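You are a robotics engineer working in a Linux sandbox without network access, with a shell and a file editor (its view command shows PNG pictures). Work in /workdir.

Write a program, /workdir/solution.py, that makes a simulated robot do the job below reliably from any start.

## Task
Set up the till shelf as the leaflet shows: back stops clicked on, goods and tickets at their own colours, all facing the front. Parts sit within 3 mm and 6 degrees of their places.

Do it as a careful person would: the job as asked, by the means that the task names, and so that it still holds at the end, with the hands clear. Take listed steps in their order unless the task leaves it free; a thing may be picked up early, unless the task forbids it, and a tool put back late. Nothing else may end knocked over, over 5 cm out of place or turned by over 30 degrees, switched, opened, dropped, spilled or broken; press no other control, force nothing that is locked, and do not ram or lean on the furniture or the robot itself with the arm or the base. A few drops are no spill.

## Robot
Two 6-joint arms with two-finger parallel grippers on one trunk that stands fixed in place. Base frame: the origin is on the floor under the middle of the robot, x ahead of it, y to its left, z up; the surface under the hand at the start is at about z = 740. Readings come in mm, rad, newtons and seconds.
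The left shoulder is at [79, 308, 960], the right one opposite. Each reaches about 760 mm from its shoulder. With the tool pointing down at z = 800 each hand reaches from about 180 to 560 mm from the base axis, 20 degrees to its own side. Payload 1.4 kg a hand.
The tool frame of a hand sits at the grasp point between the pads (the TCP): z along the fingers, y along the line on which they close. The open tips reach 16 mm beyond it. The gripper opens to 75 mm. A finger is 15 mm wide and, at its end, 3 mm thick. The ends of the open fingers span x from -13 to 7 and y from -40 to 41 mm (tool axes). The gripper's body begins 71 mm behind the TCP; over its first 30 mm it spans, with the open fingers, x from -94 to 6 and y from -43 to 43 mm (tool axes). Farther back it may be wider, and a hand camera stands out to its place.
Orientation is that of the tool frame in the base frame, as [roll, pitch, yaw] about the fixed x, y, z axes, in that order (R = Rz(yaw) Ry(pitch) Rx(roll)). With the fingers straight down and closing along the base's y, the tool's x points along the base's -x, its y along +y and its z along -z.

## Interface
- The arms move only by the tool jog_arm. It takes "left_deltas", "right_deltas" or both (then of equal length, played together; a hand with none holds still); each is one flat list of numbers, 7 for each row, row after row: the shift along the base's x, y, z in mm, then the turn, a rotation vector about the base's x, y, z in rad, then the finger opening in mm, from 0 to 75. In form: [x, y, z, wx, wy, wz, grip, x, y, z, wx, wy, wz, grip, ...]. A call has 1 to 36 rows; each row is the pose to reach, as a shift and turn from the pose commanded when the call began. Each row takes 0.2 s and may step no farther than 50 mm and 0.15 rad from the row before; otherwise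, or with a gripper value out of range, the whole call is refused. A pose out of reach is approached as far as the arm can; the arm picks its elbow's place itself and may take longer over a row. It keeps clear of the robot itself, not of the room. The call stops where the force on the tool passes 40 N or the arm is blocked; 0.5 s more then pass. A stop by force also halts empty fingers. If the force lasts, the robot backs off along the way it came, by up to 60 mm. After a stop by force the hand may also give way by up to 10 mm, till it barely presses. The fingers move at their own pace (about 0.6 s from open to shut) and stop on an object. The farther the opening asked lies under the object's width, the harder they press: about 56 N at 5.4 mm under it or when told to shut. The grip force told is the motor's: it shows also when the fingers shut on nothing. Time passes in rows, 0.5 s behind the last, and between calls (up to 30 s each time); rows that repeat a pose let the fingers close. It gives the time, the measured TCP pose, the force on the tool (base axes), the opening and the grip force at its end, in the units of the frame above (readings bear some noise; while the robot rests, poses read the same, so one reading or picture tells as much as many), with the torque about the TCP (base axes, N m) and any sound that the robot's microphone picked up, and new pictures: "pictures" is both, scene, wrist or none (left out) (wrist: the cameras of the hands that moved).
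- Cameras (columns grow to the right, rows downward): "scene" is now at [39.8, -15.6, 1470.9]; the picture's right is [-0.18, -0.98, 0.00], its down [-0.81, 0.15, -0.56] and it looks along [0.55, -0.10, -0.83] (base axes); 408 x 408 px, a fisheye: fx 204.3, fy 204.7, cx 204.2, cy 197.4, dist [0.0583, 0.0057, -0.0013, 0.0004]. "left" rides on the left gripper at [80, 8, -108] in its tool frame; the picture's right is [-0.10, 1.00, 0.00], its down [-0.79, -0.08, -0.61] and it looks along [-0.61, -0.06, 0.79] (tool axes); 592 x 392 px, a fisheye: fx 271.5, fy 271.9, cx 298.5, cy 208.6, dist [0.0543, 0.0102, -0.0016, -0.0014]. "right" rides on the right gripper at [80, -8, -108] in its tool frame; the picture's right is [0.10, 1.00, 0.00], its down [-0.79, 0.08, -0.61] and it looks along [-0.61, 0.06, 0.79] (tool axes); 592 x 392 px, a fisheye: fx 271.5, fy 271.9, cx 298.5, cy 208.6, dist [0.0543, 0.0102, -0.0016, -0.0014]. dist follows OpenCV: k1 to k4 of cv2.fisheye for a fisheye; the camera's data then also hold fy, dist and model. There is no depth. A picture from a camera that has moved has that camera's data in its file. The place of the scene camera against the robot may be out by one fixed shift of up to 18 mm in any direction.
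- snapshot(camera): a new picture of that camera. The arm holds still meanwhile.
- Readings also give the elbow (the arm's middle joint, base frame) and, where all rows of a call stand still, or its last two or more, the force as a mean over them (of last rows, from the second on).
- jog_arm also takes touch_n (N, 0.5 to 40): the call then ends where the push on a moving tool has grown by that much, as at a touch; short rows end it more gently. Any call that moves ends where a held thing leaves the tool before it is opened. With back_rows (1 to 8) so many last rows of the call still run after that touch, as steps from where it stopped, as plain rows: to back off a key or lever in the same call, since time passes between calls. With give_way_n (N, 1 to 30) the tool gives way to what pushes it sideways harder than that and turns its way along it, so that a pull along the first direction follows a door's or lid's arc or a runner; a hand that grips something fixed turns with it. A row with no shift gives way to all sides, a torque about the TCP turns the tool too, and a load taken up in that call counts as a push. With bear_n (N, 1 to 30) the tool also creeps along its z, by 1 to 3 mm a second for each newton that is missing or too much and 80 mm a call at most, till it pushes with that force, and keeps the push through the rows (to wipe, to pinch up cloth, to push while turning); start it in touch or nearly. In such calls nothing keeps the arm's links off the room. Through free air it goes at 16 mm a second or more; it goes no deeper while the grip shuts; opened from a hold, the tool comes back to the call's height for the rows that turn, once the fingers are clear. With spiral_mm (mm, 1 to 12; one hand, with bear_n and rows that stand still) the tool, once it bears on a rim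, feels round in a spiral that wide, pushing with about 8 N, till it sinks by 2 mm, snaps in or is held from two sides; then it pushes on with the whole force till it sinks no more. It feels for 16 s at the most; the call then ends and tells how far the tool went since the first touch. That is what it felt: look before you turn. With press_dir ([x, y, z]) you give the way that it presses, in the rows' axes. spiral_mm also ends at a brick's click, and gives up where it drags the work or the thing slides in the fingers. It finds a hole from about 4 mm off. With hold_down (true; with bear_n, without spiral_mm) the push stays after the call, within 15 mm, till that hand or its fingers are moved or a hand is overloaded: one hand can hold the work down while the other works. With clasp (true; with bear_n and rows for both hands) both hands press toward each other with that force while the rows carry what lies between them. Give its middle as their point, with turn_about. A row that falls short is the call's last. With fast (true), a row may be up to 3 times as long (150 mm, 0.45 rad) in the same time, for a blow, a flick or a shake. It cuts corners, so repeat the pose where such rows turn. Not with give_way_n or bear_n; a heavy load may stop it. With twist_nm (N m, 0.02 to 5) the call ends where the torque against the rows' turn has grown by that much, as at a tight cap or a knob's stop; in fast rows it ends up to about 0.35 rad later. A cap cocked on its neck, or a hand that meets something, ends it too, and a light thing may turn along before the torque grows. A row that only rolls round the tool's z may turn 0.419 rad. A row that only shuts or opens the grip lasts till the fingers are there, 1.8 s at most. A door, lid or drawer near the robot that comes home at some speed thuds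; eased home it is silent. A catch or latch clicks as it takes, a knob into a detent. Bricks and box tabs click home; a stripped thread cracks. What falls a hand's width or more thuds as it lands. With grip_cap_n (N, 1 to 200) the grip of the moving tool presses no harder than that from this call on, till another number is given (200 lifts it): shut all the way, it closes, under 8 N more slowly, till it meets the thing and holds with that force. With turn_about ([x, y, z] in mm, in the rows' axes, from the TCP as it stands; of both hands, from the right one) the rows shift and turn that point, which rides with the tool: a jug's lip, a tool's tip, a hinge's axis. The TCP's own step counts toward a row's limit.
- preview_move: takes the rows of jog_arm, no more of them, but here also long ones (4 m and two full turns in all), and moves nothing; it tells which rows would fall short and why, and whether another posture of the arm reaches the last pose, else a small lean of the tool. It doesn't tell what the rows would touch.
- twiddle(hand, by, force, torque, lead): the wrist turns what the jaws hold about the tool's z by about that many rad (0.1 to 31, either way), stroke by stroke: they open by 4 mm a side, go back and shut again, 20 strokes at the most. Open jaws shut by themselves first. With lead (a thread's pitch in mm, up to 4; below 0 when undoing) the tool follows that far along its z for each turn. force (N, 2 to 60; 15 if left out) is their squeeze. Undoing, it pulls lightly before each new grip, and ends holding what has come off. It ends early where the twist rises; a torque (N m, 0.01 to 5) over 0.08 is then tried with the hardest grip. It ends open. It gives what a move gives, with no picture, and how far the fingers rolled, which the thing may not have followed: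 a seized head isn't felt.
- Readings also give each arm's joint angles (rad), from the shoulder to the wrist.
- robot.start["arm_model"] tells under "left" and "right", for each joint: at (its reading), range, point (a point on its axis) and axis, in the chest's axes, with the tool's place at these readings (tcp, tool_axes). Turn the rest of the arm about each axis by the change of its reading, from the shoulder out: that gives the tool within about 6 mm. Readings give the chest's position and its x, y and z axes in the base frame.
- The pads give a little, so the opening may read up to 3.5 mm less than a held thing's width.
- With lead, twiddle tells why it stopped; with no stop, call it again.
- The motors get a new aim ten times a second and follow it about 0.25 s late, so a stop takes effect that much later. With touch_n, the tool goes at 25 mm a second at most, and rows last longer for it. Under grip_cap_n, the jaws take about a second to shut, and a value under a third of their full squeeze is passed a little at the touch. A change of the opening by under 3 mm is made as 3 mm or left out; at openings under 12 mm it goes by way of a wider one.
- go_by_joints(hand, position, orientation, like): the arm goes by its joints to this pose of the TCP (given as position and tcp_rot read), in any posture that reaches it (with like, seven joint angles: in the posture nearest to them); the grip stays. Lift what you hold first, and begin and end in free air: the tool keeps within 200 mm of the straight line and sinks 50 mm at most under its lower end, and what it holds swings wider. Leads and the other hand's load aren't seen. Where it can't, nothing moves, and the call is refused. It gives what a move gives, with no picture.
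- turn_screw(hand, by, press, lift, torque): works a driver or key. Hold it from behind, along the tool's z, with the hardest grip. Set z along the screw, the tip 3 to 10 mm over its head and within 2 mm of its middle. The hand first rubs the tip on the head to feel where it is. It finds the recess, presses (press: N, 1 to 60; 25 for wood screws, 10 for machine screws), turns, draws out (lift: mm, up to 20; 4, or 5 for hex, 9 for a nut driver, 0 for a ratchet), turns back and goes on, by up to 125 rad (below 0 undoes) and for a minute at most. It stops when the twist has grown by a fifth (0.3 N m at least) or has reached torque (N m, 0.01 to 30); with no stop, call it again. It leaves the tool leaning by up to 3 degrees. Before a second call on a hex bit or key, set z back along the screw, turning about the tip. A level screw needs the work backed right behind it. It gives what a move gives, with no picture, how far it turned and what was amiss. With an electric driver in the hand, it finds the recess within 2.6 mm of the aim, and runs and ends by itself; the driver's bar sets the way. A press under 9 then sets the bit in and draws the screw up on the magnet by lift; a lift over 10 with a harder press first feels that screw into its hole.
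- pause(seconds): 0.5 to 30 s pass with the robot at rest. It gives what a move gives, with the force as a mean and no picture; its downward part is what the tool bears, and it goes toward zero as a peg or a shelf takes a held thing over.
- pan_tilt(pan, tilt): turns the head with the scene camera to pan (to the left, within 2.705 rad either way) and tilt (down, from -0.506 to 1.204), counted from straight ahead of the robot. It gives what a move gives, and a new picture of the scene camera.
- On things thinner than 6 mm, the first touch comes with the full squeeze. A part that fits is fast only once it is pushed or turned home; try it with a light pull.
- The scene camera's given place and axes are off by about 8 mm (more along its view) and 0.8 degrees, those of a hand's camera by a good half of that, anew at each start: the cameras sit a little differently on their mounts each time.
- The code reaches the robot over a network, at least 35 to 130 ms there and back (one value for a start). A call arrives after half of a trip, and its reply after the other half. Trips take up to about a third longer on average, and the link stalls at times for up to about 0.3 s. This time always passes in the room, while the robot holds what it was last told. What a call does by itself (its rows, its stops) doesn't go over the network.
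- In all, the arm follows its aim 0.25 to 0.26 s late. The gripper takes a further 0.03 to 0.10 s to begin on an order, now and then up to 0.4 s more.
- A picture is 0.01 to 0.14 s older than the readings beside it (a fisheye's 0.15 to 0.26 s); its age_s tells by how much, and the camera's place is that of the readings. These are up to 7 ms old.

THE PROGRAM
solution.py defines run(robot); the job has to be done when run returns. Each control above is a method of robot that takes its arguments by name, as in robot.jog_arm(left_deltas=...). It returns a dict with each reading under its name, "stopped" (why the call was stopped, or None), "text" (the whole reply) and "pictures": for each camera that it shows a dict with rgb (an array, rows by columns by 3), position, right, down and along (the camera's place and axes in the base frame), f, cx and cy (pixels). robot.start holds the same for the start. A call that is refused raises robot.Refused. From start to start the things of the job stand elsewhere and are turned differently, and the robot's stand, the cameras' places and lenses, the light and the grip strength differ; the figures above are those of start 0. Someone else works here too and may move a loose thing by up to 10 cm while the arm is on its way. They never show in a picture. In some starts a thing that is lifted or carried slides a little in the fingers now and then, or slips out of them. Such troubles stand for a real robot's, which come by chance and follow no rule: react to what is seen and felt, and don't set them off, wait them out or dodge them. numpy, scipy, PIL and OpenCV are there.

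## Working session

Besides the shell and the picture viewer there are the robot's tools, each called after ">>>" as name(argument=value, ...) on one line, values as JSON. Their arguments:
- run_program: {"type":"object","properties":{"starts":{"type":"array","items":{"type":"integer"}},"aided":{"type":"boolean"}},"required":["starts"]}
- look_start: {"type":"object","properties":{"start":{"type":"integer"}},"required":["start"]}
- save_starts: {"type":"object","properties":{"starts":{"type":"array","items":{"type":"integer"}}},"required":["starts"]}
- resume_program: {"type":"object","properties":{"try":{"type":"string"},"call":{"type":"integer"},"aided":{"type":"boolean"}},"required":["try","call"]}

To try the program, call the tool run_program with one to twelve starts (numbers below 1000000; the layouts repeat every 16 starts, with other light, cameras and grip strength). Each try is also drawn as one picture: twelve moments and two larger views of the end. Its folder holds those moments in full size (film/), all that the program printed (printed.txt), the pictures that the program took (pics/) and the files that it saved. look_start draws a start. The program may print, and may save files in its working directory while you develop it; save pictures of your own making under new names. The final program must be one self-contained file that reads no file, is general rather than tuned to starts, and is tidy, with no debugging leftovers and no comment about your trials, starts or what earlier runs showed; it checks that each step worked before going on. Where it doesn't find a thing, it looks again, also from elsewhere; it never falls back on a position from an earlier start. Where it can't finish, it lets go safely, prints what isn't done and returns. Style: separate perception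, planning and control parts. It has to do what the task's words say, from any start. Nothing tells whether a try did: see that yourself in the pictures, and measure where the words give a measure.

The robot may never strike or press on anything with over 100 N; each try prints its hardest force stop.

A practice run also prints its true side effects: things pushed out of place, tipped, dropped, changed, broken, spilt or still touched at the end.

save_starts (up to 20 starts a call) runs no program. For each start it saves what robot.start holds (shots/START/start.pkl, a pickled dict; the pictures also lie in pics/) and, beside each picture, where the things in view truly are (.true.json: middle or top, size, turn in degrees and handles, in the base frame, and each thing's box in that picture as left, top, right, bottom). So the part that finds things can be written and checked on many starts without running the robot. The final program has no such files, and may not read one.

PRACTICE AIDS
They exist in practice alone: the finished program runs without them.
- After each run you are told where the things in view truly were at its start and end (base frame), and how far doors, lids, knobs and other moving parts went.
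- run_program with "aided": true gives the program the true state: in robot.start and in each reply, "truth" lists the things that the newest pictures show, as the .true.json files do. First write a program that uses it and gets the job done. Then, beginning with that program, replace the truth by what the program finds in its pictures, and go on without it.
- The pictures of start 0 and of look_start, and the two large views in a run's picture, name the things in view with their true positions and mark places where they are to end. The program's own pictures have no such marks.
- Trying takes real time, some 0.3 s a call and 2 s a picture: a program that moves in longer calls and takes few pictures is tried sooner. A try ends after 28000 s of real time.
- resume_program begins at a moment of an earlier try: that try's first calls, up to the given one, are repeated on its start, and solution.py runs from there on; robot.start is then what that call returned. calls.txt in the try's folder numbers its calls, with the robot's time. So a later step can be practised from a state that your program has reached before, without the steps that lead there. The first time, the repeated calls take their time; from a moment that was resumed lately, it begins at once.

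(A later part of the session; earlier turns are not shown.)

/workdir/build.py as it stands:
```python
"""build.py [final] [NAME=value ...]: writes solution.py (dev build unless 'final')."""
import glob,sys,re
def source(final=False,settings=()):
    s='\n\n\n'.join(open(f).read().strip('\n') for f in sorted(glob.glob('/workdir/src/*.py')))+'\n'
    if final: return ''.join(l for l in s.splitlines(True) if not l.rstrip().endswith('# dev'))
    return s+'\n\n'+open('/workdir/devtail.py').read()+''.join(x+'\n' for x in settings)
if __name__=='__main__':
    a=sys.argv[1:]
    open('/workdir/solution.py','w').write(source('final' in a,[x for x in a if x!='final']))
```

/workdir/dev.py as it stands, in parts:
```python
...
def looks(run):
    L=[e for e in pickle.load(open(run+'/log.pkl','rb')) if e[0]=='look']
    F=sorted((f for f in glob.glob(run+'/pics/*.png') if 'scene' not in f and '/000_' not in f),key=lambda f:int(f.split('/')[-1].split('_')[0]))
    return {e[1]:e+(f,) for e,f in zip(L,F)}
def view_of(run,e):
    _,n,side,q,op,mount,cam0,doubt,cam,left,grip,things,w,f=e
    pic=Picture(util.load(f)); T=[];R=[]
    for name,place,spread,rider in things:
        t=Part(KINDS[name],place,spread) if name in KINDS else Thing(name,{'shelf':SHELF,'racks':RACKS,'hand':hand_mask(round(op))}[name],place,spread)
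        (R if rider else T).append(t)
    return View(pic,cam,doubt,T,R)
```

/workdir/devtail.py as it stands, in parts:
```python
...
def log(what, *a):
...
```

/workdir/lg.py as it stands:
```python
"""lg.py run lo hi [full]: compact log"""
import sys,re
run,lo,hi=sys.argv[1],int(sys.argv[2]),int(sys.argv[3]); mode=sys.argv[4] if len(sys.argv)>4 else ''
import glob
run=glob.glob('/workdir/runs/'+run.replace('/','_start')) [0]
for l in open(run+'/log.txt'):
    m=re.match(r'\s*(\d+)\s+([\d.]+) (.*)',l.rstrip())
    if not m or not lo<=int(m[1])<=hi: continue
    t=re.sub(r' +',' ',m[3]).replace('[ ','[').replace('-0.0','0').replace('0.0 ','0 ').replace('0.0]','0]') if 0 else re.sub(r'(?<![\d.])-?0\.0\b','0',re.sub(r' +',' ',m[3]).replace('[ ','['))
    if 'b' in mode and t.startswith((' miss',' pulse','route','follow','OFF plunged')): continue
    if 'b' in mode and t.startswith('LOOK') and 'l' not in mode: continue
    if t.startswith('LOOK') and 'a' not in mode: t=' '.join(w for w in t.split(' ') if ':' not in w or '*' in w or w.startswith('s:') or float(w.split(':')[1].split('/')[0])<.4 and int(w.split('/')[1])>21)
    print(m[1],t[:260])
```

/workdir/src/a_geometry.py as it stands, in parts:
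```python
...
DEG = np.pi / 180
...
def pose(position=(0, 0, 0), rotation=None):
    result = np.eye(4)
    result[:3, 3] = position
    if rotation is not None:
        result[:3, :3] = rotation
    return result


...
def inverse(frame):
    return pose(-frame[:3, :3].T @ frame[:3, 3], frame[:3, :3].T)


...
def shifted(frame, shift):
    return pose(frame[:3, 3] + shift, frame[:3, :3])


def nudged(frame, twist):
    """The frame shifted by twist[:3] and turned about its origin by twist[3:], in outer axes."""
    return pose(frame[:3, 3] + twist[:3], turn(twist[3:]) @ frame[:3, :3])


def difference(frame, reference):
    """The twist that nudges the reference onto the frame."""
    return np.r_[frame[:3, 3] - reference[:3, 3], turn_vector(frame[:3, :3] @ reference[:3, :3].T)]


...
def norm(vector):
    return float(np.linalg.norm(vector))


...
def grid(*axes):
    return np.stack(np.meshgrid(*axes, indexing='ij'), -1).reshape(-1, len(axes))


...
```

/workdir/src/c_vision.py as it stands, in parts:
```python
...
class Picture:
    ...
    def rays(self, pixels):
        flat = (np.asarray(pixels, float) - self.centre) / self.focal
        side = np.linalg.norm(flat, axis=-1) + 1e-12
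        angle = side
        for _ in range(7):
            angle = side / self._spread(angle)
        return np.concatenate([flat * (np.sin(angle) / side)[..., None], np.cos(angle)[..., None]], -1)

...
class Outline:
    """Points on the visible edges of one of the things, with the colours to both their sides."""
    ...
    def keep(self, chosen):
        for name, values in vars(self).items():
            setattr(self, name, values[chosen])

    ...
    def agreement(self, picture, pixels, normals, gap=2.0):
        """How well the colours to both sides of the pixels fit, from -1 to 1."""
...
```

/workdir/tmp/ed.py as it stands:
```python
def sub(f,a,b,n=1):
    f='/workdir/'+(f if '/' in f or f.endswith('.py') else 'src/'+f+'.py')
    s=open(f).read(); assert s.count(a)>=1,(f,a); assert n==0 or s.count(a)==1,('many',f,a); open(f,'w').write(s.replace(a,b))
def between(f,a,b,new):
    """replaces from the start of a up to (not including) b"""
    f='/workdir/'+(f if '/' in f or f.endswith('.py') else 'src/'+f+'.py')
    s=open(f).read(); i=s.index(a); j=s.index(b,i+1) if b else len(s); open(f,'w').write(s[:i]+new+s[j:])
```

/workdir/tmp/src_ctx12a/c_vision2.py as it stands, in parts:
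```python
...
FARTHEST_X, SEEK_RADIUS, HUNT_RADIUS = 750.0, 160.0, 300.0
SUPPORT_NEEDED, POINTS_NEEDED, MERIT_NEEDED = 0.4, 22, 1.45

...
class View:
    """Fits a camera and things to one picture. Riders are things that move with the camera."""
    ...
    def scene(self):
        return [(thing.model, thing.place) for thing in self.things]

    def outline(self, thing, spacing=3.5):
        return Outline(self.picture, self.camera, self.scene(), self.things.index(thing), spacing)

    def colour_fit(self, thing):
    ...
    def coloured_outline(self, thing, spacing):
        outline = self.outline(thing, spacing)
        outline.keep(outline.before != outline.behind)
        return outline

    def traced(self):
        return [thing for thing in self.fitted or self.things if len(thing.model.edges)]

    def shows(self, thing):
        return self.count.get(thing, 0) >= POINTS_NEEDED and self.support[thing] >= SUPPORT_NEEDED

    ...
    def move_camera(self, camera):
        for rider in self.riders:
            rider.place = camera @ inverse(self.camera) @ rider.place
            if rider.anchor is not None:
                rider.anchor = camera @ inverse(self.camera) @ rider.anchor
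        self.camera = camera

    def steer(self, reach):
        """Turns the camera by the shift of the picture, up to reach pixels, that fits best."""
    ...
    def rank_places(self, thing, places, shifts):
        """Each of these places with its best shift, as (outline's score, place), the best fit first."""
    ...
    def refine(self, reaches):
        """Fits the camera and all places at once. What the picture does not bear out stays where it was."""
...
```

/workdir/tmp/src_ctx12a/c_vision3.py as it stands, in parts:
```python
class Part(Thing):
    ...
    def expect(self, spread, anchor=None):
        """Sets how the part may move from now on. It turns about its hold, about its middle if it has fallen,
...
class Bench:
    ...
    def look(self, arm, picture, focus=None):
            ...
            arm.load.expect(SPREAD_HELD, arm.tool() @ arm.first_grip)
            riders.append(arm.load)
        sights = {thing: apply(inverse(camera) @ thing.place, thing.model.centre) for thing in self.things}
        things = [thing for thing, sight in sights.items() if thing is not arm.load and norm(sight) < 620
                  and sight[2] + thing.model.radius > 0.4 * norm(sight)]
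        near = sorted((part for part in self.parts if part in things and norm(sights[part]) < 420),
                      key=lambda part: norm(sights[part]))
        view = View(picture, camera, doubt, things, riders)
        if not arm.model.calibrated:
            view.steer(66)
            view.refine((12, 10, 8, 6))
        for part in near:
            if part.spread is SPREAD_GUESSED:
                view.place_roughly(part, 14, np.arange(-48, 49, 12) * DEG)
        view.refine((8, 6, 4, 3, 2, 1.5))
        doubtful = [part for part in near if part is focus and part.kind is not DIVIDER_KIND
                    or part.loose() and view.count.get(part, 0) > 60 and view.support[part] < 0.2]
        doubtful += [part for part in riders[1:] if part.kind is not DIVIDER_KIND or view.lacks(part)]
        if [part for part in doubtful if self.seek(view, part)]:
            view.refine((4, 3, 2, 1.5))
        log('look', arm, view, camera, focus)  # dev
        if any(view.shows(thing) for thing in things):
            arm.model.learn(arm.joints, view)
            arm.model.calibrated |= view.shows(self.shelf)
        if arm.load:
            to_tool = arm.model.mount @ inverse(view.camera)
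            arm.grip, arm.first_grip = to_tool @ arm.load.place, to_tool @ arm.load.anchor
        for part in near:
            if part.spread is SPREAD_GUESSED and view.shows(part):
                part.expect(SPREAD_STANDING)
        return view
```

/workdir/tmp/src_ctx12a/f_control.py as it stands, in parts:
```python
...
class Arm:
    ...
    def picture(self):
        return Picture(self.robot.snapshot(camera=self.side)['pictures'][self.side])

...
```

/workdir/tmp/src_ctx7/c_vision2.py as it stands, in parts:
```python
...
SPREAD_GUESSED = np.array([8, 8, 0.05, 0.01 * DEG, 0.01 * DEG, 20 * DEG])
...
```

```bash
cd /workdir && cat ov.py; cat tmp/t26.py; cat tmp/t27.py; cat src/c_vision.py
```

```text
"""ov.py run scale n n n [x0 y0 x1 y1 as box=..] -> tmp/a.png"""
from dev import *
run=sys.argv[1]; sc=float(sys.argv[2]); L=looks(run); ims=[]; box=None; cols=None; raw=False
for a in sys.argv[3:]:
    if a.startswith('box='): box=list(map(int,a[4:].split(','))); continue
    if a.startswith('cols='): cols=int(a[5:]); continue
    if a=='raw': raw=not raw; continue
    v=view_of(run,L[int(a)]); k=max(2,int(np.ceil(sc)))
    im=draw(v,k) if not raw else cv2.resize(v.picture.rgb,None,fx=k,fy=k,interpolation=cv2.INTER_CUBIC)[::-1,::-1].copy()
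    if box: im=im[box[1]*k:box[3]*k,box[0]*k:box[2]*k]
    im=cv2.resize(im,None,fx=sc/k,fy=sc/k,interpolation=cv2.INTER_AREA); cv2.putText(im,a,(4,16),0,.6,(255,255,0),2); ims.append(im)
util.save(ims,'tmp/a.png',cols or min(len(ims),max(1,1800//ims[0].shape[1])))
import sys; sys.path.insert(0,'/workdir')
from dev import *
def crop(run,n,fix=None):
    L=looks(run); v=view_of(run,L[n]); sc=3
    p=[t for t in v.riders if t.name=='divider'][0]
    if fix: fix(v,p)
    im=draw(v,sc,things=[p])
    raw=cv2.resize(v.picture.rgb,None,fx=sc,fy=sc,interpolation=cv2.INTER_CUBIC)[::-1,::-1]
    raw=np.clip(255*(raw/255.)**0.6,0,255).astype(np.uint8)
    x=591-int(v.picture.project(apply(inverse(v.camera)@p.place,np.array([-83,0,28.])))[0])
    a=np.hstack([raw[140*sc:392*sc,(x-22)*sc:(x+18)*sc],im[140*sc:392*sc,(x-22)*sc:(x+18)*sc]]).copy()
    cv2.putText(a,run[-3:]+' %d'%n,(3,20),0,.7,(255,255,0),2)
    return a
if __name__=='__main__':
    util.save([crop('runs/'+a.split(':')[0].replace('/','_start'),int(a.split(':')[1])) for a in sys.argv[1:]],'tmp/a.png',7)
import sys; sys.path.insert(0,'/workdir'); sys.path.insert(0,'/workdir/tmp')
from dev import *
from t24 import profile
np.set_printoptions(precision=1)
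data=pickle.load(open('tmp/rim.pkl','rb')); V=sys.argv[1:] ; out=[]
for run,s in data:
    if V and not any(a in run for a in V): continue
    L=looks(run); anchor=None
    for n,(what,off),_ in s:
        v=view_of(run,L[n]); p=[t for t in v.riders if t.name=='divider'][0]; old=p.place; cam=v.camera
        for t in v.things:
            if t is not p: t.spread=None
        v.doubt=L[n][9]
        if anchor is None: anchor=grip=inverse(cam)@p.place
        p.place=cam@grip; p.expect(SPREAD_HELD,cam@anchor); v.fitted=[p]; v.doubt=np.eye(6)*1e-10
        v.refine((8,6,4,3,2,1.5)); grip=inverse(v.camera)@p.place
        d=difference(inverse(old)@p.place,pose()); d[3:]/=DEG; r=profile(v,p)
        if V: print(run[5:],n,what,'old',off and np.array(off)[[0,2,4]],'new',off and np.array(off)[[0,2,4]]+d[[0,2,4]],'ABC',np.array([x[0] for x in r]),'sup %.2f'%v.support[p])
        if what=='seated' and abs(off[2])<4: out.append(np.r_[np.array(off)[[0,2,4]],np.array(off)[[0,2,4]]+d[[0,2,4]],r[1][0]])
if out: out=np.array(out); np.set_printoptions(precision=2); print(len(out),'seated x,z,pitch old/new, B res\nmean',out.mean(0),'\nsd',out.std(0),'\nmax',np.abs(out).max(0))
# ======================================================================================
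# Perception: pictures, outlines and pose fitting
# ======================================================================================

# Each colour is a line in the plane (log R/G, log B/G), from dull to rich, and a range of
# log brightness against the desk's. Slate takes on the tint of its surroundings and overlaps the
# others. So does pale, which stands for white in any light and goes by the lack of hue alone.
HUES = {
    WHITE: ((-0.04, 0.0), (0.03, 0.02), (-0.45, 3.0)),
    DARK: ((-0.05, 0.06), (0.03, -0.02), (-4.0, -0.6)),
    PINK: ((0.33, 0.16), (0.85, 0.40), (-1.2, 3.0)),
    BLUE: ((-0.33, 0.27), (-1.10, 0.70), (-1.3, 3.0)),
    GREEN: ((-0.40, -0.27), (-0.95, -0.70), (-1.3, 3.0)),
    ORANGE: ((0.50, -0.38), (1.15, -0.75), (-1.3, 3.0)),
    WOOD: ((0.17, -0.27), (0.29, -0.45), (-1.2, 3.0)),
    SLATE: ((0.05, -0.04), (-0.28, 0.28), (-4.0, -0.1)),
}
DESK_HUE = np.array([0.21, -0.33])


class Picture:
    """A fisheye picture with, for each pixel, the chance that it shows each colour."""

    def __init__(self, data):
        self.rgb = np.asarray(data['rgb'], np.uint8)
        self.focal = np.array([data['f'], data.get('fy', data['f'])], float)
        self.centre = np.array([data['cx'], data['cy']], float)
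        self.bend = np.asarray(data.get('dist', np.zeros(4)), float)
        u, _, v = np.linalg.svd(np.c_[data['right'], data['down'], data['along']])
        self.reported = pose(data['position'], u @ v)
        self.size = np.array(self.rgb.shape[1::-1])
        self.smooth = cv2.GaussianBlur(self.rgb.astype(np.float32), (0, 0), 0.7)
        self._classify()

    def _classify(self):
        logs = np.log(self.smooth + 6)
        light = logs.mean(2)
        hue = np.dstack([logs[..., 0] - logs[..., 1], logs[..., 2] - logs[..., 1]])
        desk = (np.abs(hue - DESK_HUE).max(2) < 0.13) & (light > 4.1)
        self.level = 4.8
        if desk.sum() > 1500:
            hue -= np.clip(0.7 * (np.median(hue[desk], 0) - DESK_HUE), -0.07, 0.07).astype(np.float32)
            self.level = float(np.percentile(light[desk], 65))
        light -= self.level
        costs = []
        for colour in range(len(HUES)):
            dull, rich, (darkest, lightest) = (np.array(v, np.float32) for v in HUES[colour])
            line, red, blue = rich - dull, hue[..., 0] - dull[0], hue[..., 1] - dull[1]
            along = np.clip((red * line[0] + blue * line[1]) / (line @ line), 0, 1)
            costs.append(((red - along * line[0]) ** 2 + (blue - along * line[1]) ** 2) / 0.09 ** 2
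                         + (np.maximum(darkest - light, 0) + np.maximum(light - lightest, 0)) ** 2 / 0.12 ** 2)
        costs = np.array(costs)
        weights = np.exp(-0.5 * np.clip(costs - costs[:SLATE].min(0), 0, 40))
        pale = 1 / (1 + np.sum(hue ** 2, 2) ** 2 / 0.3 ** 4)
        self.chance = np.concatenate([weights[:SLATE] / weights[:SLATE].sum(0), [weights[SLATE], pale]])

    def _spread(self, angle):
        square = angle * angle
        return 1 + square * (self.bend[0] + square * (self.bend[1] + square * (self.bend[2] + square * self.bend[3])))

    def project(self, points):
        """Pixels of points that are given in the camera's frame."""
        side = np.hypot(points[..., 0], points[..., 1]) + 1e-9
        angle = np.minimum(np.arctan2(side, points[..., 2]), 1.7)
        return points[..., :2] * (angle * self._spread(angle) / side)[..., None] * self.focal + self.centre

    def rays(self, pixels):
        flat = (np.asarray(pixels, float) - self.centre) / self.focal
        side = np.linalg.norm(flat, axis=-1) + 1e-12
        angle = side
        for _ in range(7):
            angle = side / self._spread(angle)
        return np.concatenate([flat * (np.sin(angle) / side)[..., None], np.cos(angle)[..., None]], -1)

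    def shows(self, pixels, margin=3):
        return (np.all((pixels > margin) & (pixels < self.size - 1 - margin), -1)
                & (np.linalg.norm((pixels - self.centre) / self.focal, axis=-1) < 1.10))

    def chance_at(self, pixels, colours):
        columns, rows = np.moveaxis(np.clip(np.rint(pixels).astype(int), 0, self.size - 1), -1, 0)
        return self.chance[colours, rows, columns]


def cast(things, camera, rays):
    """For rays in the camera's frame: the depth, and the thing, solid and colour that each meets."""
    depth, colour = np.full(len(rays), np.inf), np.full(len(rays), UNKNOWN)
    owner, solid = np.full(len(rays), -1), np.full(len(rays), -1)
    for i, (model, place) in enumerate(things):
        view = inverse(place) @ camera
        new_depth, new_solid = model.cast(view[:3, 3], rays @ view[:3, :3].T)
        nearer = new_depth < depth
        depth[nearer], owner[nearer], solid[nearer] = new_depth[nearer], i, new_solid[nearer]
        colour[nearer] = model.colours[new_solid[nearer]]
    return depth, owner, solid, colour


class Outline:
    """Points on the visible edges of one of the things, with the colours to both their sides."""

    def __init__(self, picture, camera, things, index, spacing=3.5):
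        model, place = things[index]
        view = inverse(camera) @ place
        facing = (model.normals @ inverse(view)[:3, 3] + model.offsets > 0)[model.edges[:, 2:4]]
        shown = (facing.sum(1) == 1) | (facing.all(1) & (model.sharp | model.marked))
        edges = model.edges[shown]
        ends = model.points[edges[:, :2]]
        ends_seen = picture.project(apply(view, ends))
        lengths = np.minimum(np.linalg.norm(ends_seen[:, 0] - ends_seen[:, 1], axis=1), 400)
        counts = np.diff(np.rint(np.r_[0, np.cumsum(lengths)] / spacing)).astype(int)
        which = np.repeat(np.arange(len(edges)), counts)
        share = (np.arange(len(which)) - np.repeat(np.cumsum(counts) - counts, counts) + 0.5) / counts[which]
        self.edge, self.crowd = edges[which], counts[which]
        self.marked = (model.marked[shown] & (lengths > 4.5))[which]
        self.tangent = unit(ends[which, 1] - ends[which, 0])
        self.points = ends[which, 0] + share[:, None] * (ends[which, 1] - ends[which, 0])
        self.keep(picture.shows(picture.project(apply(view, self.points)), 4))

        pixels, normals = self.seen(picture, view)
        probes = pixels + normals * np.array([-1.8, -0.4, 0.4, 1.8])[:, None, None]
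        depth, owner, solid, colour = (v.reshape(4, -1) for v in
                                       cast(things, camera, picture.rays(probes.reshape(-1, 2))))
        own = (owner[1:3] == index) & (solid[1:3] == self.edge[:, 4])
        unhidden = np.all(own | (depth[1:3] > np.linalg.norm(apply(view, self.points), axis=1) - 4), 0)
        self.before, self.behind = colour[1], colour[2]
        flush = (self.before == self.behind) & ~own.all(0)
        alike = np.isin(colour[1:3], (WHITE, SLATE, PALE)).all(0) & (colour[1:3] == PALE).any(0)
        self.behind = np.where(alike, self.before, self.behind)
        self.clean = (colour[0] == colour[1]) & (colour[2] == colour[3])
        self.keep(own.any(0) & unhidden & ~flush & (colour != MASKED).all(0))

    def keep(self, chosen):
        for name, values in vars(self).items():
            setattr(self, name, values[chosen])

    def seen(self, picture, view):
        pixels = picture.project(apply(view, self.points))
        along = unit(picture.project(apply(view, self.points + 0.3 * self.tangent)) - pixels)
        return pixels, along[:, ::-1] * [1, -1]

    def agreement(self, picture, pixels, normals, gap=2.0):
        """How well the colours to both sides of the pixels fit, from -1 to 1."""
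        score = 0
        for mine, other, side in ((self.before, self.behind, -1), (self.behind, self.before, 1)):
            colours = np.maximum(mine, 0)
            contrast = (picture.chance_at(pixels + side * gap * normals, colours)
                        - picture.chance_at(pixels - side * gap * normals, colours))
            score = score + contrast * np.where(mine < 0, 0, np.where(other < 0, 1, 0.5))
        return score

    def match(self, picture, view, reach):
        """The normals, the pixels where the picture has these edges, and the trust in each."""
        pixels, normals = self.seen(picture, view)
        steps = np.arange(-reach - 1.5, reach + 1.51, 0.5)
        line = pixels + steps[:, None, None] * normals
        along = normals[:, ::-1] * [1, -1]
        tones = sum(cv2.remap(picture.smooth, (line + side * along).astype(np.float32), None, cv2.INTER_LINEAR,
                              borderMode=cv2.BORDER_REPLICATE) for side in (-1, 0, 1)) / 3
        slope = np.linalg.norm(tones[4:] - tones[:-4], axis=2) / np.exp(picture.level)
        steps, line = steps[3:-3], line[3:-3]
        lower, middle, upper = slope[:-2], slope[1:-1], slope[2:]
        crease = self.before == self.behind
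        fitting = np.where(crease, np.where(self.marked, 3.0, 0.3 * (reach <= 2.5)),
                           np.maximum(self.agreement(picture, line, normals), 0))
        trust = fitting * np.clip((middle - 0.04) / 0.12, 0, 1) * ((middle >= lower) & (middle > upper))
        best = np.argmax(trust * np.exp(-0.5 * (steps[:, None] / reach) ** 2) * (0.5 + np.minimum(middle, 0.5)), 0)
        at = (best, np.arange(len(best)))
        fine = 0.25 * (upper[at] - lower[at]) / np.maximum(2 * middle[at] - upper[at] - lower[at], 1e-6)
        found = pixels + (steps[best] + np.clip(fine, -0.25, 0.25))[:, None] * normals
        return normals, found, trust[at] * np.where(self.clean, 1, 0.5)


def pixel_rates(picture, points, normals):
    """How far a pixel moves along its normal for each mm that its point moves, in camera axes."""
    pixels = picture.project(points)
    return pixels, np.stack([np.sum((picture.project(points + 0.05 * axis) - pixels) * normals, 1) / 0.05
                             for axis in np.eye(3)], 1)
```

```bash
cd /workdir && python ov.py runs/034_start106 1.5 cols=2 9 11 raw 9 11
```

```text
(no output)
```

View /workdir/tmp/a.png

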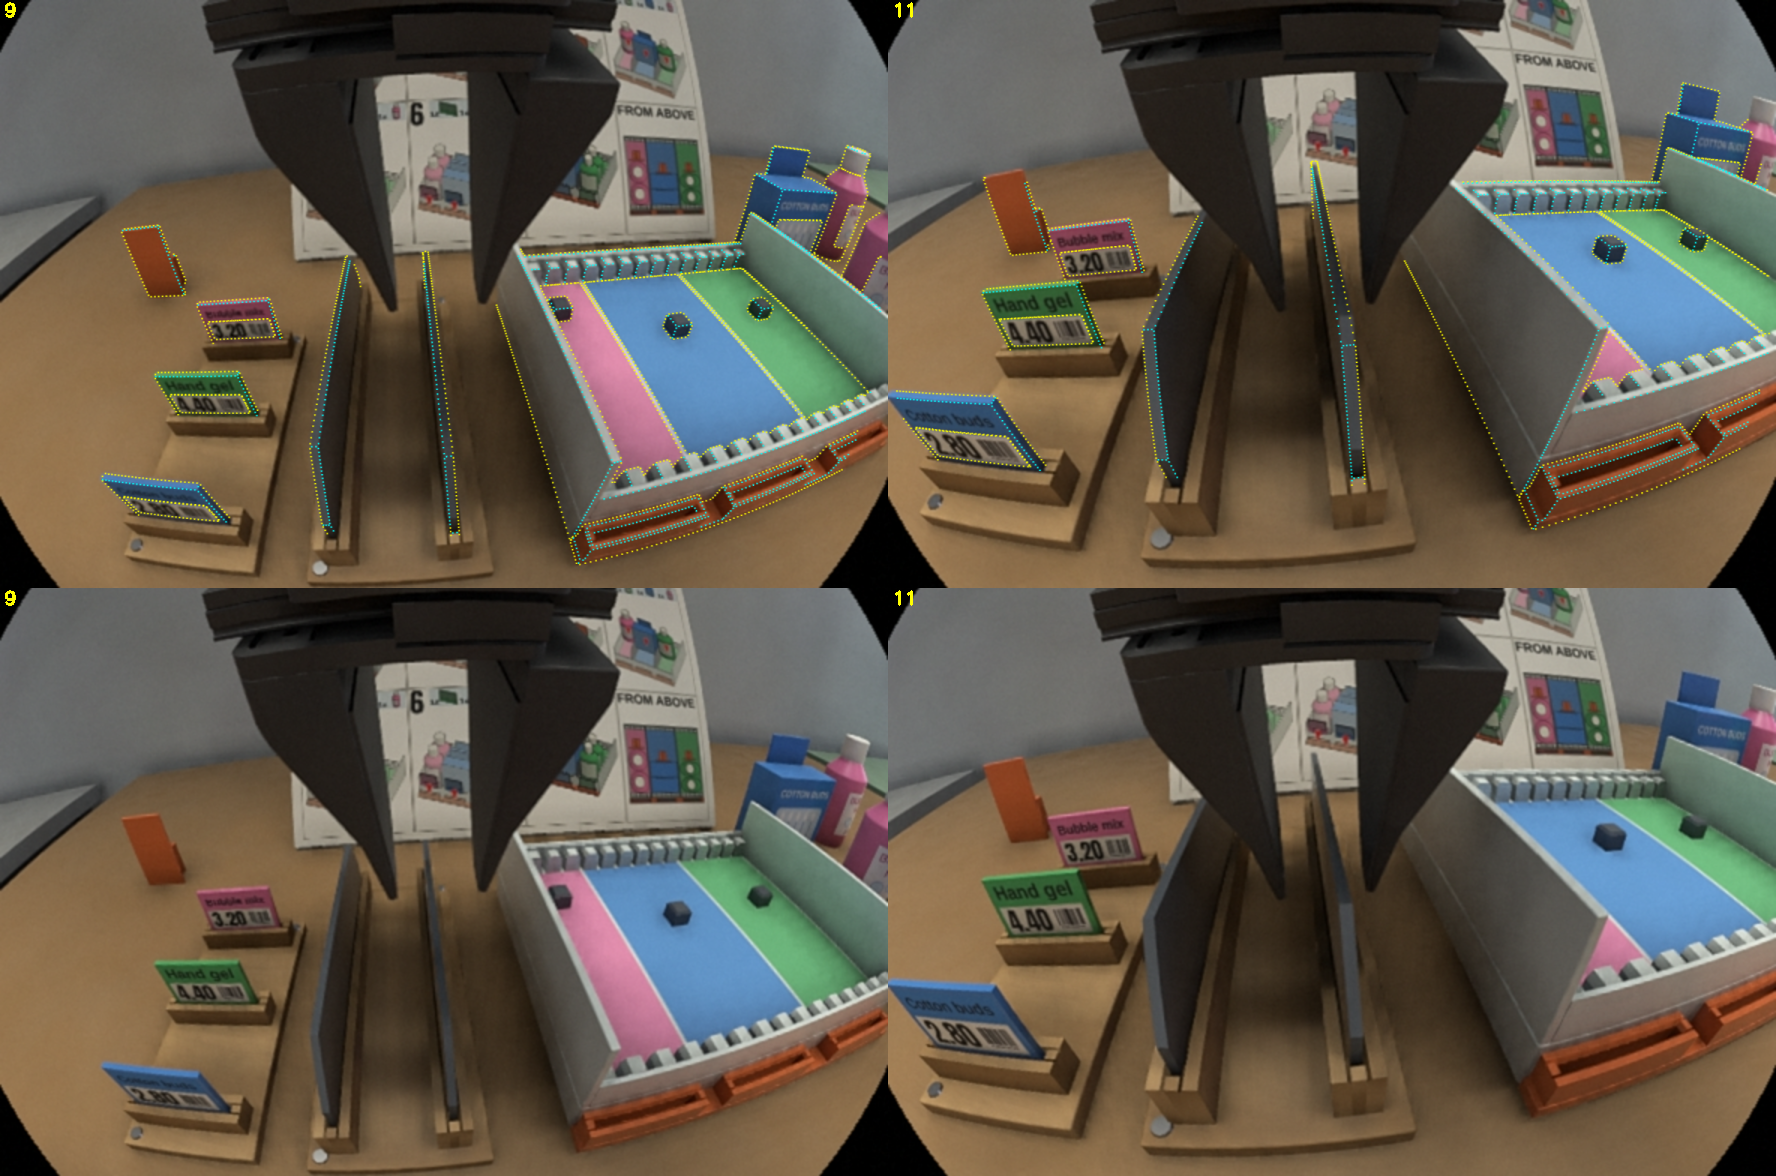

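```bash
cd /workdir && python ov.py runs/034_start101 1.5 cols=2 7 9; cat dev.py; for s in 6 15 117 122 1 4 0 7; do echo == $s; python lg.py 034/$s 0 100 b | grep -E "OFF|RETRY|SETBACK" | cut -c1-130; done
```

```text
import os; os.environ.setdefault('OMP_NUM_THREADS','1'); os.environ.setdefault('OPENBLAS_NUM_THREADS','1')
import sys,pickle,json,time,glob; sys.path.insert(0,'/workdir')
import build,util
exec(compile(build.source(),'SRC','exec'))
np.set_printoptions(precision=1,suppress=True,linewidth=170,floatmode="fixed")
def draw(view,sc=2,box=None,flip=True,things=None):
    pic=view.picture; im=cv2.resize(pic.rgb,None,fx=sc,fy=sc,interpolation=cv2.INTER_CUBIC)
    for t in things or view.traced():
        o=view.outline(t,1.5 if sc>2 else 2.5); px,_=o.seen(pic,inverse(view.camera)@t.place)
        for q,cr in zip(px,o.before==o.behind):
            cv2.circle(im,tuple(np.rint(((q+.5)*sc-.5)*16).astype(int)),8,(0,255,255) if cr else (255,0,0) if view.lacks(t) else (255,255,0),-1,cv2.LINE_AA,4)
    if box: im=im[box[1]*sc:box[3]*sc,box[0]*sc:box[2]*sc]
    return im[::-1,::-1].copy() if flip else im
KINDS={k.name:k for k in [DIVIDER_KIND,STOP_KIND,*GOODS_KINDS.values(),*TICKET_KINDS.values()]}
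def looks(run):
    L=[e for e in pickle.load(open(run+'/log.pkl','rb')) if e[0]=='look']
    F=sorted((f for f in glob.glob(run+'/pics/*.png') if 'scene' not in f and '/000_' not in f),key=lambda f:int(f.split('/')[-1].split('_')[0]))
    return {e[1]:e+(f,) for e,f in zip(L,F)}
def view_of(run,e):
    _,n,side,q,op,mount,cam0,doubt,cam,left,grip,things,w,f=e
    pic=Picture(util.load(f)); T=[];R=[]
    for name,place,spread,rider in things:
        t=Part(KINDS[name],place,spread) if name in KINDS else Thing(name,{'shelf':SHELF,'racks':RACKS,'hand':hand_mask(round(op))}[name],place,spread)
        (R if rider else T).append(t)
    return View(pic,cam,doubt,T,R)
== 6
22 OFF lined right divider [4.4 -0.4 27.8] [-0.8 -3.1 0.1] T err [-0.1 1.0 0] yaw 0/0 tilt 3/3
24 OFF seen right divider [-0.1 -0.7 6.8] [-1.0 -0.9 -0.1] T err [0.5 -0.3 0.1] yaw -0/0 tilt 1/1
27 OFF seated right divider [0 0.3 0] [2.1 0 0] T err [0 0.3 -0.7] yaw -0/0 tilt 2/2
30 OFF left right divider [0 0.2 0] [4.3 0 0] T err [0 0.2 0.2] yaw -0/0 tilt 4/5
43 OFF lined left divider [3.2 0.6 25.0] [-0.3 -2.9 -0.2] T err [0.8 -0.3 -0.8] yaw -0/0 tilt 3/3
45 OFF seen left divider [0.1 0 9.0] [-0.5 -1.1 -0.2] T err [0.6 0.3 -0.7] yaw -0/0 tilt 1/1
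48 OFF seated left divider [0.1 -0.3 0.1] [-2.2 -0.3 0.1] T err [0 -0.2 -0.7] yaw 0/0 tilt 2/2
51 OFF left left divider [-0.2 -0.4 0] [-2.4 0 -0.1] T err [-0.2 -0.3 0.3] yaw -0/0 tilt 2/2
== 15
19 OFF lined right divider [4.4 -0.8 27.5] [-0.7 -3.4 0.3] T err [0.8 -0.4 -0.2] yaw 0/0 tilt 3/3
21 OFF seen right divider [0.5 0.4 7.7] [-0.2 -1.5 0.5] T err [0.8 0.4 -0.1] yaw 0/0 tilt 2/1
24 OFF seated right divider [1.3 0.3 0.7] [2.1 0 0.1] T err [0.3 0.3 0] yaw 0/0 tilt 2/2
27 OFF left right divider [0.4 0.2 0] [3.7 0 -0.1] T err [-0.6 0.5 0.3] yaw -0/0 tilt 4/4
39 OFF lined left divider [4.8 -0.1 28.4] [-0.7 -3.4 -0.2] T err [0.1 0.3 -0.4] yaw -0/0 tilt 3/3
41 OFF seen left divider [0.5 -0.4 6.4] [-0.9 -1.2 -0.1] T err [0.9 0.1 -0.3] yaw -0/0 tilt 1/1
44 OFF seated left divider [0.2 -0.4 0.2] [-2.0 0.3 0] T err [0.3 0.5 -0.5] yaw 0/0 tilt 2/2
47 OFF left left divider [0 -0.3 0] [-4.1 0 -0.1] T err [0 0.7 0.2] yaw -0/0 tilt 4/4
== 117
20 OFF lined right divider [4.2 -0.8 27.9] [-0.9 -3.4 0] T err [0.6 -0.3 0.1] yaw -0/0 tilt 4/3
22 OFF seen right divider [-0.6 -0.5 8.1] [-0.8 -1.0 -0.1] T err [0 -0.1 0.4] yaw -0/0 tilt 1/1
25 OFF seated right divider [-0.1 0.4 0.6] [2.1 0 0] T err [-0.1 0.3 -0.1] yaw 0/0 tilt 2/2
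28 OFF left right divider [0.3 0.2 0] [3.5 0 0] T err [0.3 -0.5 0.3] yaw 0/0 tilt 3/4
40 OFF lined left divider [4.0 1.0 27.6] [0.1 -3.2 0.1] T err [0.5 0 -0.2] yaw 0/0 tilt 3/3
42 OFF seen left divider [0.3 0.2 6.1] [-0.2 -1.2 0.1] T err [0.7 0.3 -0.6] yaw 0/0 tilt 1/1
45 OFF seated left divider [0.2 -0.2 0.1] [-2.4 -0.3 -0.1] T err [1.0 -0.1 -0.6] yaw -0/0 tilt 2/2
48 OFF left left divider [0 -0.2 0] [-2.4 0 -0.1] T err [0 -0.1 0.3] yaw -0/0 tilt 2/2
== 122
23 OFF lined right divider [3.7 -0.3 25.9] [-0.2 -3.3 0.1] T err [0.1 0.8 0.1] yaw 0/0 tilt 3/3
25 OFF seen right divider [0.1 0 7.4] [0 -1.4 0.1] T err [0.5 0 -0.3] yaw 0/0 tilt 1/1
28 OFF seated right divider [0 0.2 0.2] [1.8 -0.2 -0.1] T err [-0.1 0.3 -0.5] yaw -0/0 tilt 2/2
31 OFF left right divider [-0.2 0.2 0] [2.8 0 -0.1] T err [-0.2 -0.1 0.3] yaw -0/0 tilt 3/3
42 OFF lined left divider [5.1 0.4 30.0] [-0.6 -4.0 -0.2] T err [0.2 0.7 -0.7] yaw -0/0 tilt 4/4
44 OFF seen left divider [0.2 -0.2 6.4] [-0.9 -1.5 -0.1] T err [0.5 0.2 -0.3] yaw -0/0 tilt 2/2
47 OFF seated left divider [0.2 -0.2 -0.1] [-2.0 -0.1 -0.1] T err [0.1 0.7 -0.9] yaw -0/0 tilt 2/2
50 OFF left left divider [-0.2 -0.2 0] [-2.4 0 -0.2] T err [-0.2 -0.1 0.3] yaw -0/0 tilt 2/2
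== 1
24 OFF lined right divider [2.6 0.4 25.5] [-1.2 -3.5 -0.1] T err [0.9 0 -0.2] yaw -0/0 tilt 4/4
26 OFF seen right divider [0.5 -0.4 8.2] [-1.6 -2.3 -0.1] T err [0.4 0.4 0.4] yaw -0/0 tilt 3/3
29 OFF seated right divider [0.2 -0.1 0.2] [2.2 -0.2 -0.1] T err [1.1 -0.2 -0.5] yaw -0/0 tilt 2/2
32 OFF left right divider [-0.1 0.1 0] [2.2 0 0] T err [0.9 0 0.3] yaw -0/0 tilt 2/2
48 OFF lined left divider [2.8 2.6 28.2] [-0.2 -3.5 0] T err [1.1 0.7 -0.6] yaw 0/0 tilt 4/4
50 OFF seen left divider [1.4 0.6 10.4] [-0.8 -2.8 0] T err [2.0 0 -0.4] yaw 0/0 tilt 3/3
53 OFF seated left divider [0.9 -0.7 -0.1] [-2.7 -0.1 -0.3] T err [1.8 -0.4 -0.9] yaw -0/0 tilt 3/3
56 OFF left left divider [0 -0.3 0] [-4.2 0 0] T err [0 0.8 0.2] yaw -0/0 tilt 4/5
== 4
18 OFF lined right divider [2.4 1.6 25.4] [-1.1 -3.6 0.1] T err [0.6 0.1 -0.3] yaw 0/0 tilt 4/4
20 OFF seen right divider [0.9 0.1 7.5] [-1.7 -2.5 0] T err [0.7 -0.1 -0.3] yaw 0/0 tilt 3/3
23 OFF seated right divider [0.4 0.1 0.2] [2.1 -0.2 0] T err [1.4 0 -0.5] yaw -0/0 tilt 2/2
26 OFF left right divider [-0.2 0.2 0] [2.0 0 0] T err [0.8 0.3 0.3] yaw 0/0 tilt 2/2
41 OFF lined left divider [1.9 -1.8 25.1] [-0.6 -3.2 -0.1] T err [1.3 0.5 0.4] yaw -0/0 tilt 3/3
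43 OFF seen left divider [0.9 0.3 7.3] [0.2 -2.3 0.1] T err [0.8 0.2 -0.4] yaw 0/0 tilt 2/2
46 OFF seated left divider [0.5 -0.3 -0.1] [-2.5 -0.1 -0.1] T err [1.4 -0.1 0.1] yaw -0/0 tilt 3/2
49 OFF left left divider [-0.1 -0.3 0] [-2.5 0 -0.2] T err [-0.1 -0.1 0.3] yaw -0/0 tilt 2/2
== 0
24 OFF lined right divider [1.7 -2.3 27.7] [-1.6 -2.9 -0.3] T err [0.3 0.4 -0.1] yaw -0/0 tilt 3/3
26 OFF seen right divider [-0.1 -0.1 9.9] [-0.8 -1.8 -0.3] T err [0 -0.7 0.1] yaw -0/0 tilt 2/2
29 OFF seated right divider [-0.5 0.2 -0.3] [2.2 0.5 -0.1] T err [-0.3 0.1 0] yaw -0/0 tilt 2/2
32 OFF left right divider [0.1 0.3 0] [4.3 0 0] T err [0.1 0.2 0.2] yaw -0/0 tilt 4/5
45 OFF lined left divider [2.4 -1.7 26.3] [0.4 -3.6 0.2] T err [0.7 0.1 -0.5] yaw 0/0 tilt 4/3
47 OFF seen left divider [0.4 0.3 2.8] [1.5 -1.9 0.1] T err [0.4 0.6 0.1] yaw 0/0 tilt 2/2
50 OFF seated left divider [0.5 -0.2 0.2] [-2.3 -0.1 0] T err [0.4 0 -0.5] yaw -0/0 tilt 2/2
53 OFF left left divider [0.4 -0.3 0] [-2.4 0 -0.2] T err [0.4 -0.1 0.3] yaw -0/0 tilt 2/2
== 7
28 OFF lined right divider [2.5 -2.0 26.9] [0.3 -3.0 0] T err [1.1 -0.1 0.2] yaw 0/0 tilt 3/3
30 OFF seen right divider [0.9 0.3 8.5] [1.2 -2.1 0.1] T err [0.9 -0.2 -0.2] yaw 0/0 tilt 2/2
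33 OFF seated right divider [0.5 0.3 0.3] [2.4 -0.3 0.1] T err [1.4 0.1 0.5] yaw 0/0 tilt 2/3
36 OFF left right divider [-0.2 0.2 0] [4.2 0.1 -0.1] T err [0.9 0.2 0.2] yaw -0/0 tilt 4/5
48 OFF lined left divider [1.4 -1.3 24.9] [-0.5 -3.3 0] T err [0.8 -0.1 0.1] yaw -0/0 tilt 3/3
50 OFF seen left divider [0.5 -0.3 7.3] [-0.1 -2.3 -0.1] T err [0.4 -0.3 -0.4] yaw -0/0 tilt 2/2
53 OFF seated left divider [0.4 -0.3 0.2] [-2.0 -0.4 0.1] T err [1.2 -0.3 0.5] yaw 0/0 tilt 2/2
56 OFF left left divider [-0.1 -0.2 0] [-2.0 0 0] T err [-0.2 -0.2 0.3] yaw -0/0 tilt 2/2
```

View /workdir/tmp/a.png

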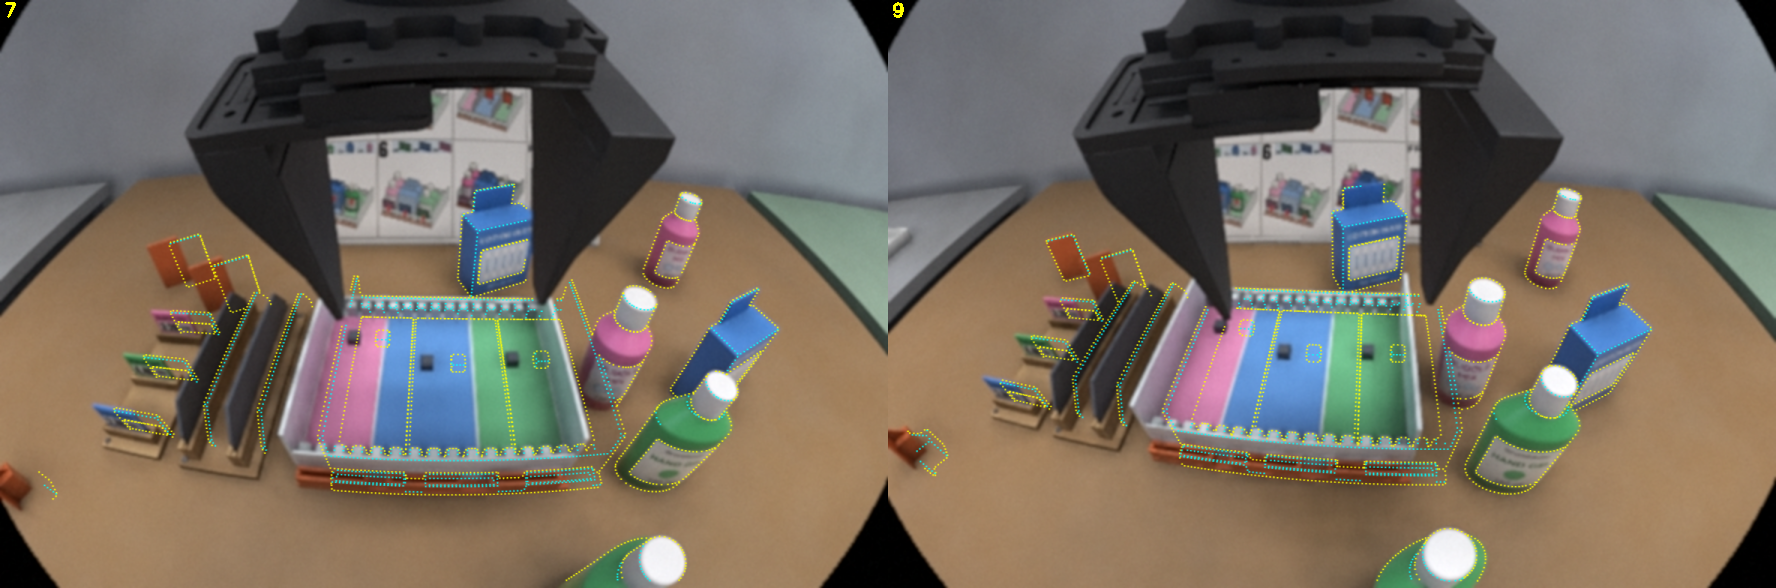

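```bash
cd /workdir && cat src/d_kinematics.py | sed -n 55,104p; cat > tmp/e41.py <<'EOF'
import sys; sys.path.insert(0,'/workdir/tmp')
from ed import *
V='src/c_vision2.py'; W='src/c_vision3.py'
between(V,'    def steer(self, reach):','    def rank_places(','''    def likely_cameras(self, reach):
        """The camera turned by each of the few shifts of the picture, up to reach pixels, that fit best."""
        steps = np.arange(-reach, reach + 1, 3.0)
        shifts, scores, seen = grid(steps, steps), 0, [np.empty((0, 2))]
        for thing in self.traced():
            if thing not in self.riders:
                outline = self.coloured_outline(thing, 7)
                pixels, normals = outline.seen(self.picture, inverse(self.camera) @ thing.place)
                scores = scores + outline.agreement(self.picture, pixels + shifts[:, None], normals, 3.5).sum(1)
                seen.append(pixels)
        pixels, cameras = np.vstack(seen), []
        while len(cameras) < 6 and len(pixels) > 10:
            shift = shifts[np.argmax(scores)]
            scores[np.linalg.norm(shifts - shift, axis=1) < 12] = -np.inf
            correction = Rotation.align_vectors(self.picture.rays(pixels), self.picture.rays(pixels + shift))[0]
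            cameras.append(self.camera @ pose(rotation=correction.as_matrix()))
        return cameras

    def lock_on(self, thing):
        """Moves a camera that may be far off to where it fits a fixed thing best, and tells whether it shows it."""
        fits = [(0.0, self.camera)]
        for camera in self.likely_cameras(66):
            trial = View(self.picture, self.expected, self.doubt, self.things[:len(self.things) - len(self.riders)], self.riders, [thing])
            self.move_camera(camera)
            trial.camera = camera
            trial.refine((12, 12, 10, 8, 6, 4, 3, 2, 1.5))
            self.camera = trial.camera
            fits.append((trial.support.get(thing, 0) * trial.shows(thing), trial.camera))
        support, camera = max(fits, key=lambda fit: fit[0])
        self.move_camera(camera)
        return support > 0

''')
EOF
cp -r src tmp/src_ctx13a; cat > tmp/t29.py <<'EOF'
"""first looks: how often the lock on the shelf succeeds from perturbed cameras"""
import sys; sys.path.insert(0,'/workdir')
from dev import *
rng=np.random.default_rng(int(sys.argv[2]) if len(sys.argv)>2 else 0); res=[]; t0=time.time()
for run in sorted(glob.glob('runs/03[0-4]_start*')+glob.glob('runs/029_start*')):
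    if not os.path.exists(run+'/log.pkl'): continue
    L=looks(run)
    for side in ('left','right'):
        e=next((e for e in L.values() if e[2]==side),None)
        if e is None: continue
        out=[]
        for k in range(2):
            v=view_of(run,e); true=v.camera; cam0=e[6]
            if k: cam0=nudged(true,float(sys.argv[1])*rng.multivariate_normal(np.zeros(6),e[7]))
            v.move_camera(cam0); v.expected=cam0; shelf=v.things[0]
            for t in v.things:
                if isinstance(t,Part) and t.kind.stands: t.place=shifted(t.place,np.r_[rng.normal(0,4,2),0]); t.expect(SPREAD_GUESSED)
            if hasattr(v,'steer'): v.steer(66); v.refine((12,10,8,6))
            else: v.lock_on(shelf)
            v.fitted=[shelf]; v.refine((8,6,4,3,2,1.5)); out.append(v.support.get(shelf,0))
            if out[-1]<0.55: print(run,side,k,'%.2f'%out[-1],difference(true,cam0)[:3],difference(true,cam0)[3:]/DEG)
        res.append(out)
res=np.array(res); print(len(res),'bad',(res<0.55).sum(0),'time %.1f'%((time.time()-t0)/res.size))
EOF
python tmp/t29.py 1.5
```

```text
         (UPPER_ARM ** 2 + span ** 2 - forearm ** 2) / (2 * UPPER_ARM * span)], -1, 1))
    lift = np.pi / 2 - np.arctan2(up, out) - at_shoulder
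    elbow = np.pi - at_elbow + np.arctan2(FOREARM_RISE, FOREARM)
    under = -np.array([np.sin(pitch), 0, np.cos(pitch)])
    roll = np.arctan2(np.cross(under, x_axis) @ z_axis, under @ x_axis)
    joints = np.array([yaw, lift, elbow, pitch - lift - elbow + np.pi / 2, np.arcsin(np.clip(z_axis[1], -1, 1)), roll])
    return joints, min(longest - np.hypot(out, up), 200 * np.minimum(joints - JOINT_LOW, JOINT_HIGH - joints).min())


class ArmModel:
    """Where an arm truly is. A Kalman filter learns the errors of its six joints and of its base from pictures."""

    def __init__(self, side, mount):
        self.side, self.mount = side, mount
        self.errors = np.zeros(9)
        self.doubt = np.diag([0.015, 0.015, 0.015, 0.025, 0.025, 0.025, 15.0, 15.0, 6.0]) ** 2
        self.calibrated = False

    def tool(self, joints):
        return shifted(tool_at(self.side, joints + self.errors[:6]), self.errors[6:])

    def reach(self, tool):
        """The joint readings that bring the tool to a pose, or near to it, and the reach to spare."""
        joints, spare = joints_for(self.side, shifted(tool, -self.errors[6:]))
        return np.clip(joints, JOINT_LOW, JOINT_HIGH) - self.errors[:6], spare

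    def exactly(self, tool):
        """The same for a pose that may lie a little beyond the planned reach."""
        joints = joints_for(self.side, shifted(tool, -self.errors[6:]), LONGEST_SPAN + 6)[0] - self.errors[:6]
        return np.clip(joints, JOINT_LOW - 0.075, JOINT_HIGH + 0.075)

    def rates(self, joints, point):
        return jacobian(self.side, joints + self.errors[:6], point - self.errors[6:])

    def camera(self, joints):
        """The hand camera's pose, its doubt, and its rates by the errors."""
        camera = self.tool(joints) @ self.mount
        rates = np.c_[self.rates(joints, camera[:3, 3]), np.eye(6, 3)]
        return camera, rates @ self.doubt @ rates.T + np.diag([0.1] * 3 + [3e-4] * 3) ** 2, rates

    def wander(self, change):
        """The errors drift as the posture changes."""
        self.doubt[np.diag_indices(6)] += 0.009 ** 2 * (np.abs(change) + 0.3 * np.abs(change).max()) + 0.001 ** 2

    def learn(self, joints, view):
        _, doubt, rates = self.camera(joints)
        gain = self.doubt @ rates.T @ np.linalg.inv(doubt)
        for _ in range(3):
            self.errors += gain @ difference(view.camera, self.tool(joints) @ self.mount)
        self.doubt -= gain @ (doubt - view.doubt_left) @ gain.T
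runs/033_start97 left 1 0.21 [-33.5  -1.8   1.4] [-2.6  3.3  2.7]
runs/034_start101 left 0 0.32 [19.0 18.5  2.6] [-2.2  1.1  6.2]
runs/034_start101 left 1 0.32 [ 31.8 -29.4  -1.8] [-1.4  0.4  2.6]
runs/034_start106 left 1 0.36 [ 16.0 -52.7  -0.5] [-0.6  0.1  1.2]
70 bad [1 3] time 0.5
```

```bash
cd /workdir && cat > tmp/e41.py <<'EOF'
import sys; sys.path.insert(0,'/workdir/tmp')
from ed import *
V='src/c_vision2.py'; W='src/c_vision3.py'; U='src/c_vision.py'
between(V,'    def steer(self, reach):','    def rank_places(','''    def likely_cameras(self, reach):
        """The camera, turned by each of the few shifts of the picture, up to reach pixels, that fit best."""
        steps = np.arange(-reach, reach + 1, 3.0)
        shifts, scores, seen = grid(steps, steps), 0, [np.empty((0, 2))]
        for thing in self.traced():
            if thing not in self.riders:
                outline = self.coloured_outline(thing, 7)
                pixels, normals = outline.seen(self.picture, inverse(self.camera) @ thing.place)
                scores = scores + outline.agreement(self.picture, pixels + shifts[:, None], normals, 3.5).sum(1)
                seen.append(pixels)
        pixels, cameras = np.vstack(seen), []
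        while len(cameras) < 7 and len(pixels) > 10:
            shift = shifts[np.argmax(scores)]
            scores[np.linalg.norm(shifts - shift, axis=1) < 14] = -np.inf
            correction = Rotation.align_vectors(self.picture.rays(pixels), self.picture.rays(pixels + shift))[0]
            cameras.append(self.camera @ pose(rotation=correction.as_matrix()))
        return cameras

    def lock_on(self, thing):
        """Moves a camera that may be far off to where it shows a fixed thing best, and tells whether it does so."""
        cameras, fits = self.likely_cameras(66), [(0.0, self.camera)]
        self.fitted = [thing]
        for camera in cameras:
            self.move_camera(camera)
            self.refine((14, 12, 12, 10, 8, 6, 4, 3, 2, 1.5))
            if self.shows(thing):
                fits.append((self.support[thing], self.camera))
        support, camera = max(fits, key=lambda fit: fit[0])
        self.fitted = None
        self.move_camera(camera)
        return support > SUPPORT_TO_LOCK

''')
sub(V,'SUPPORT_NEEDED, POINTS_NEEDED, MERIT_NEEDED = 0.4, 22, 1.45','SUPPORT_NEEDED, SUPPORT_TO_LOCK, POINTS_NEEDED, MERIT_NEEDED = 0.4, 0.48, 22, 1.45')
sub(W,'''        if not arm.model.calibrated:
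            view.steer(66)
            view.refine((12, 10, 8, 6))
''','''        if not arm.model.calibrated and not view.lock_on(self.shelf):
            log('look', arm, view, camera, focus)  # dev
            return view
''')
sub(W,'''            arm.model.calibrated |= view.shows(self.shelf)
''','''            arm.model.calibrated = True
''')
sub(V,'''        return Outline(self.picture, self.camera, self.scene(), self.things.index(thing), spacing)
''','''        """A mark counts only on a held part, where no other edge comes near it."""
        outline = Outline(self.picture, self.camera, self.scene(), self.things.index(thing), spacing)
        outline.keep(~outline.marked | (thing in self.riders))
        return outline
''')
EOF
python tmp/e41.py; sed -i 's/^res=np.array(res); print/res=np.array(res); print(np.sort(res[:,0])[:8].round(2).tolist()); print/' tmp/t29.py; (python tmp/t29.py 1.5 > tmp/o1 &  python tmp/t29.py 2.2 5 > tmp/o2; wait); cat tmp/o1 tmp/o2
```

```text
[0.61, 0.69, 0.7, 0.72, 0.72, 0.72, 0.73, 0.73]
70 bad [0 0] time 1.4
runs/029_start72 left 1 0.06 [-22.8  58.7 -47.5] [ 2.6  6.6 -1.9]
runs/030_start1 right 1 0.02 [  5.4 -80.3   5.5] [-3.6 -3.4 -4.6]
runs/033_start109 right 1 0.03 [-61.0  50.0   2.2] [-2.0  5.0  7.9]
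runs/034_start6 left 1 0.03 [-82.0   5.7 -22.9] [-1.3  6.1 -0.7]
[0.59, 0.69, 0.7, 0.72, 0.72, 0.73, 0.74, 0.74]
70 bad [0 4] time 1.4
```

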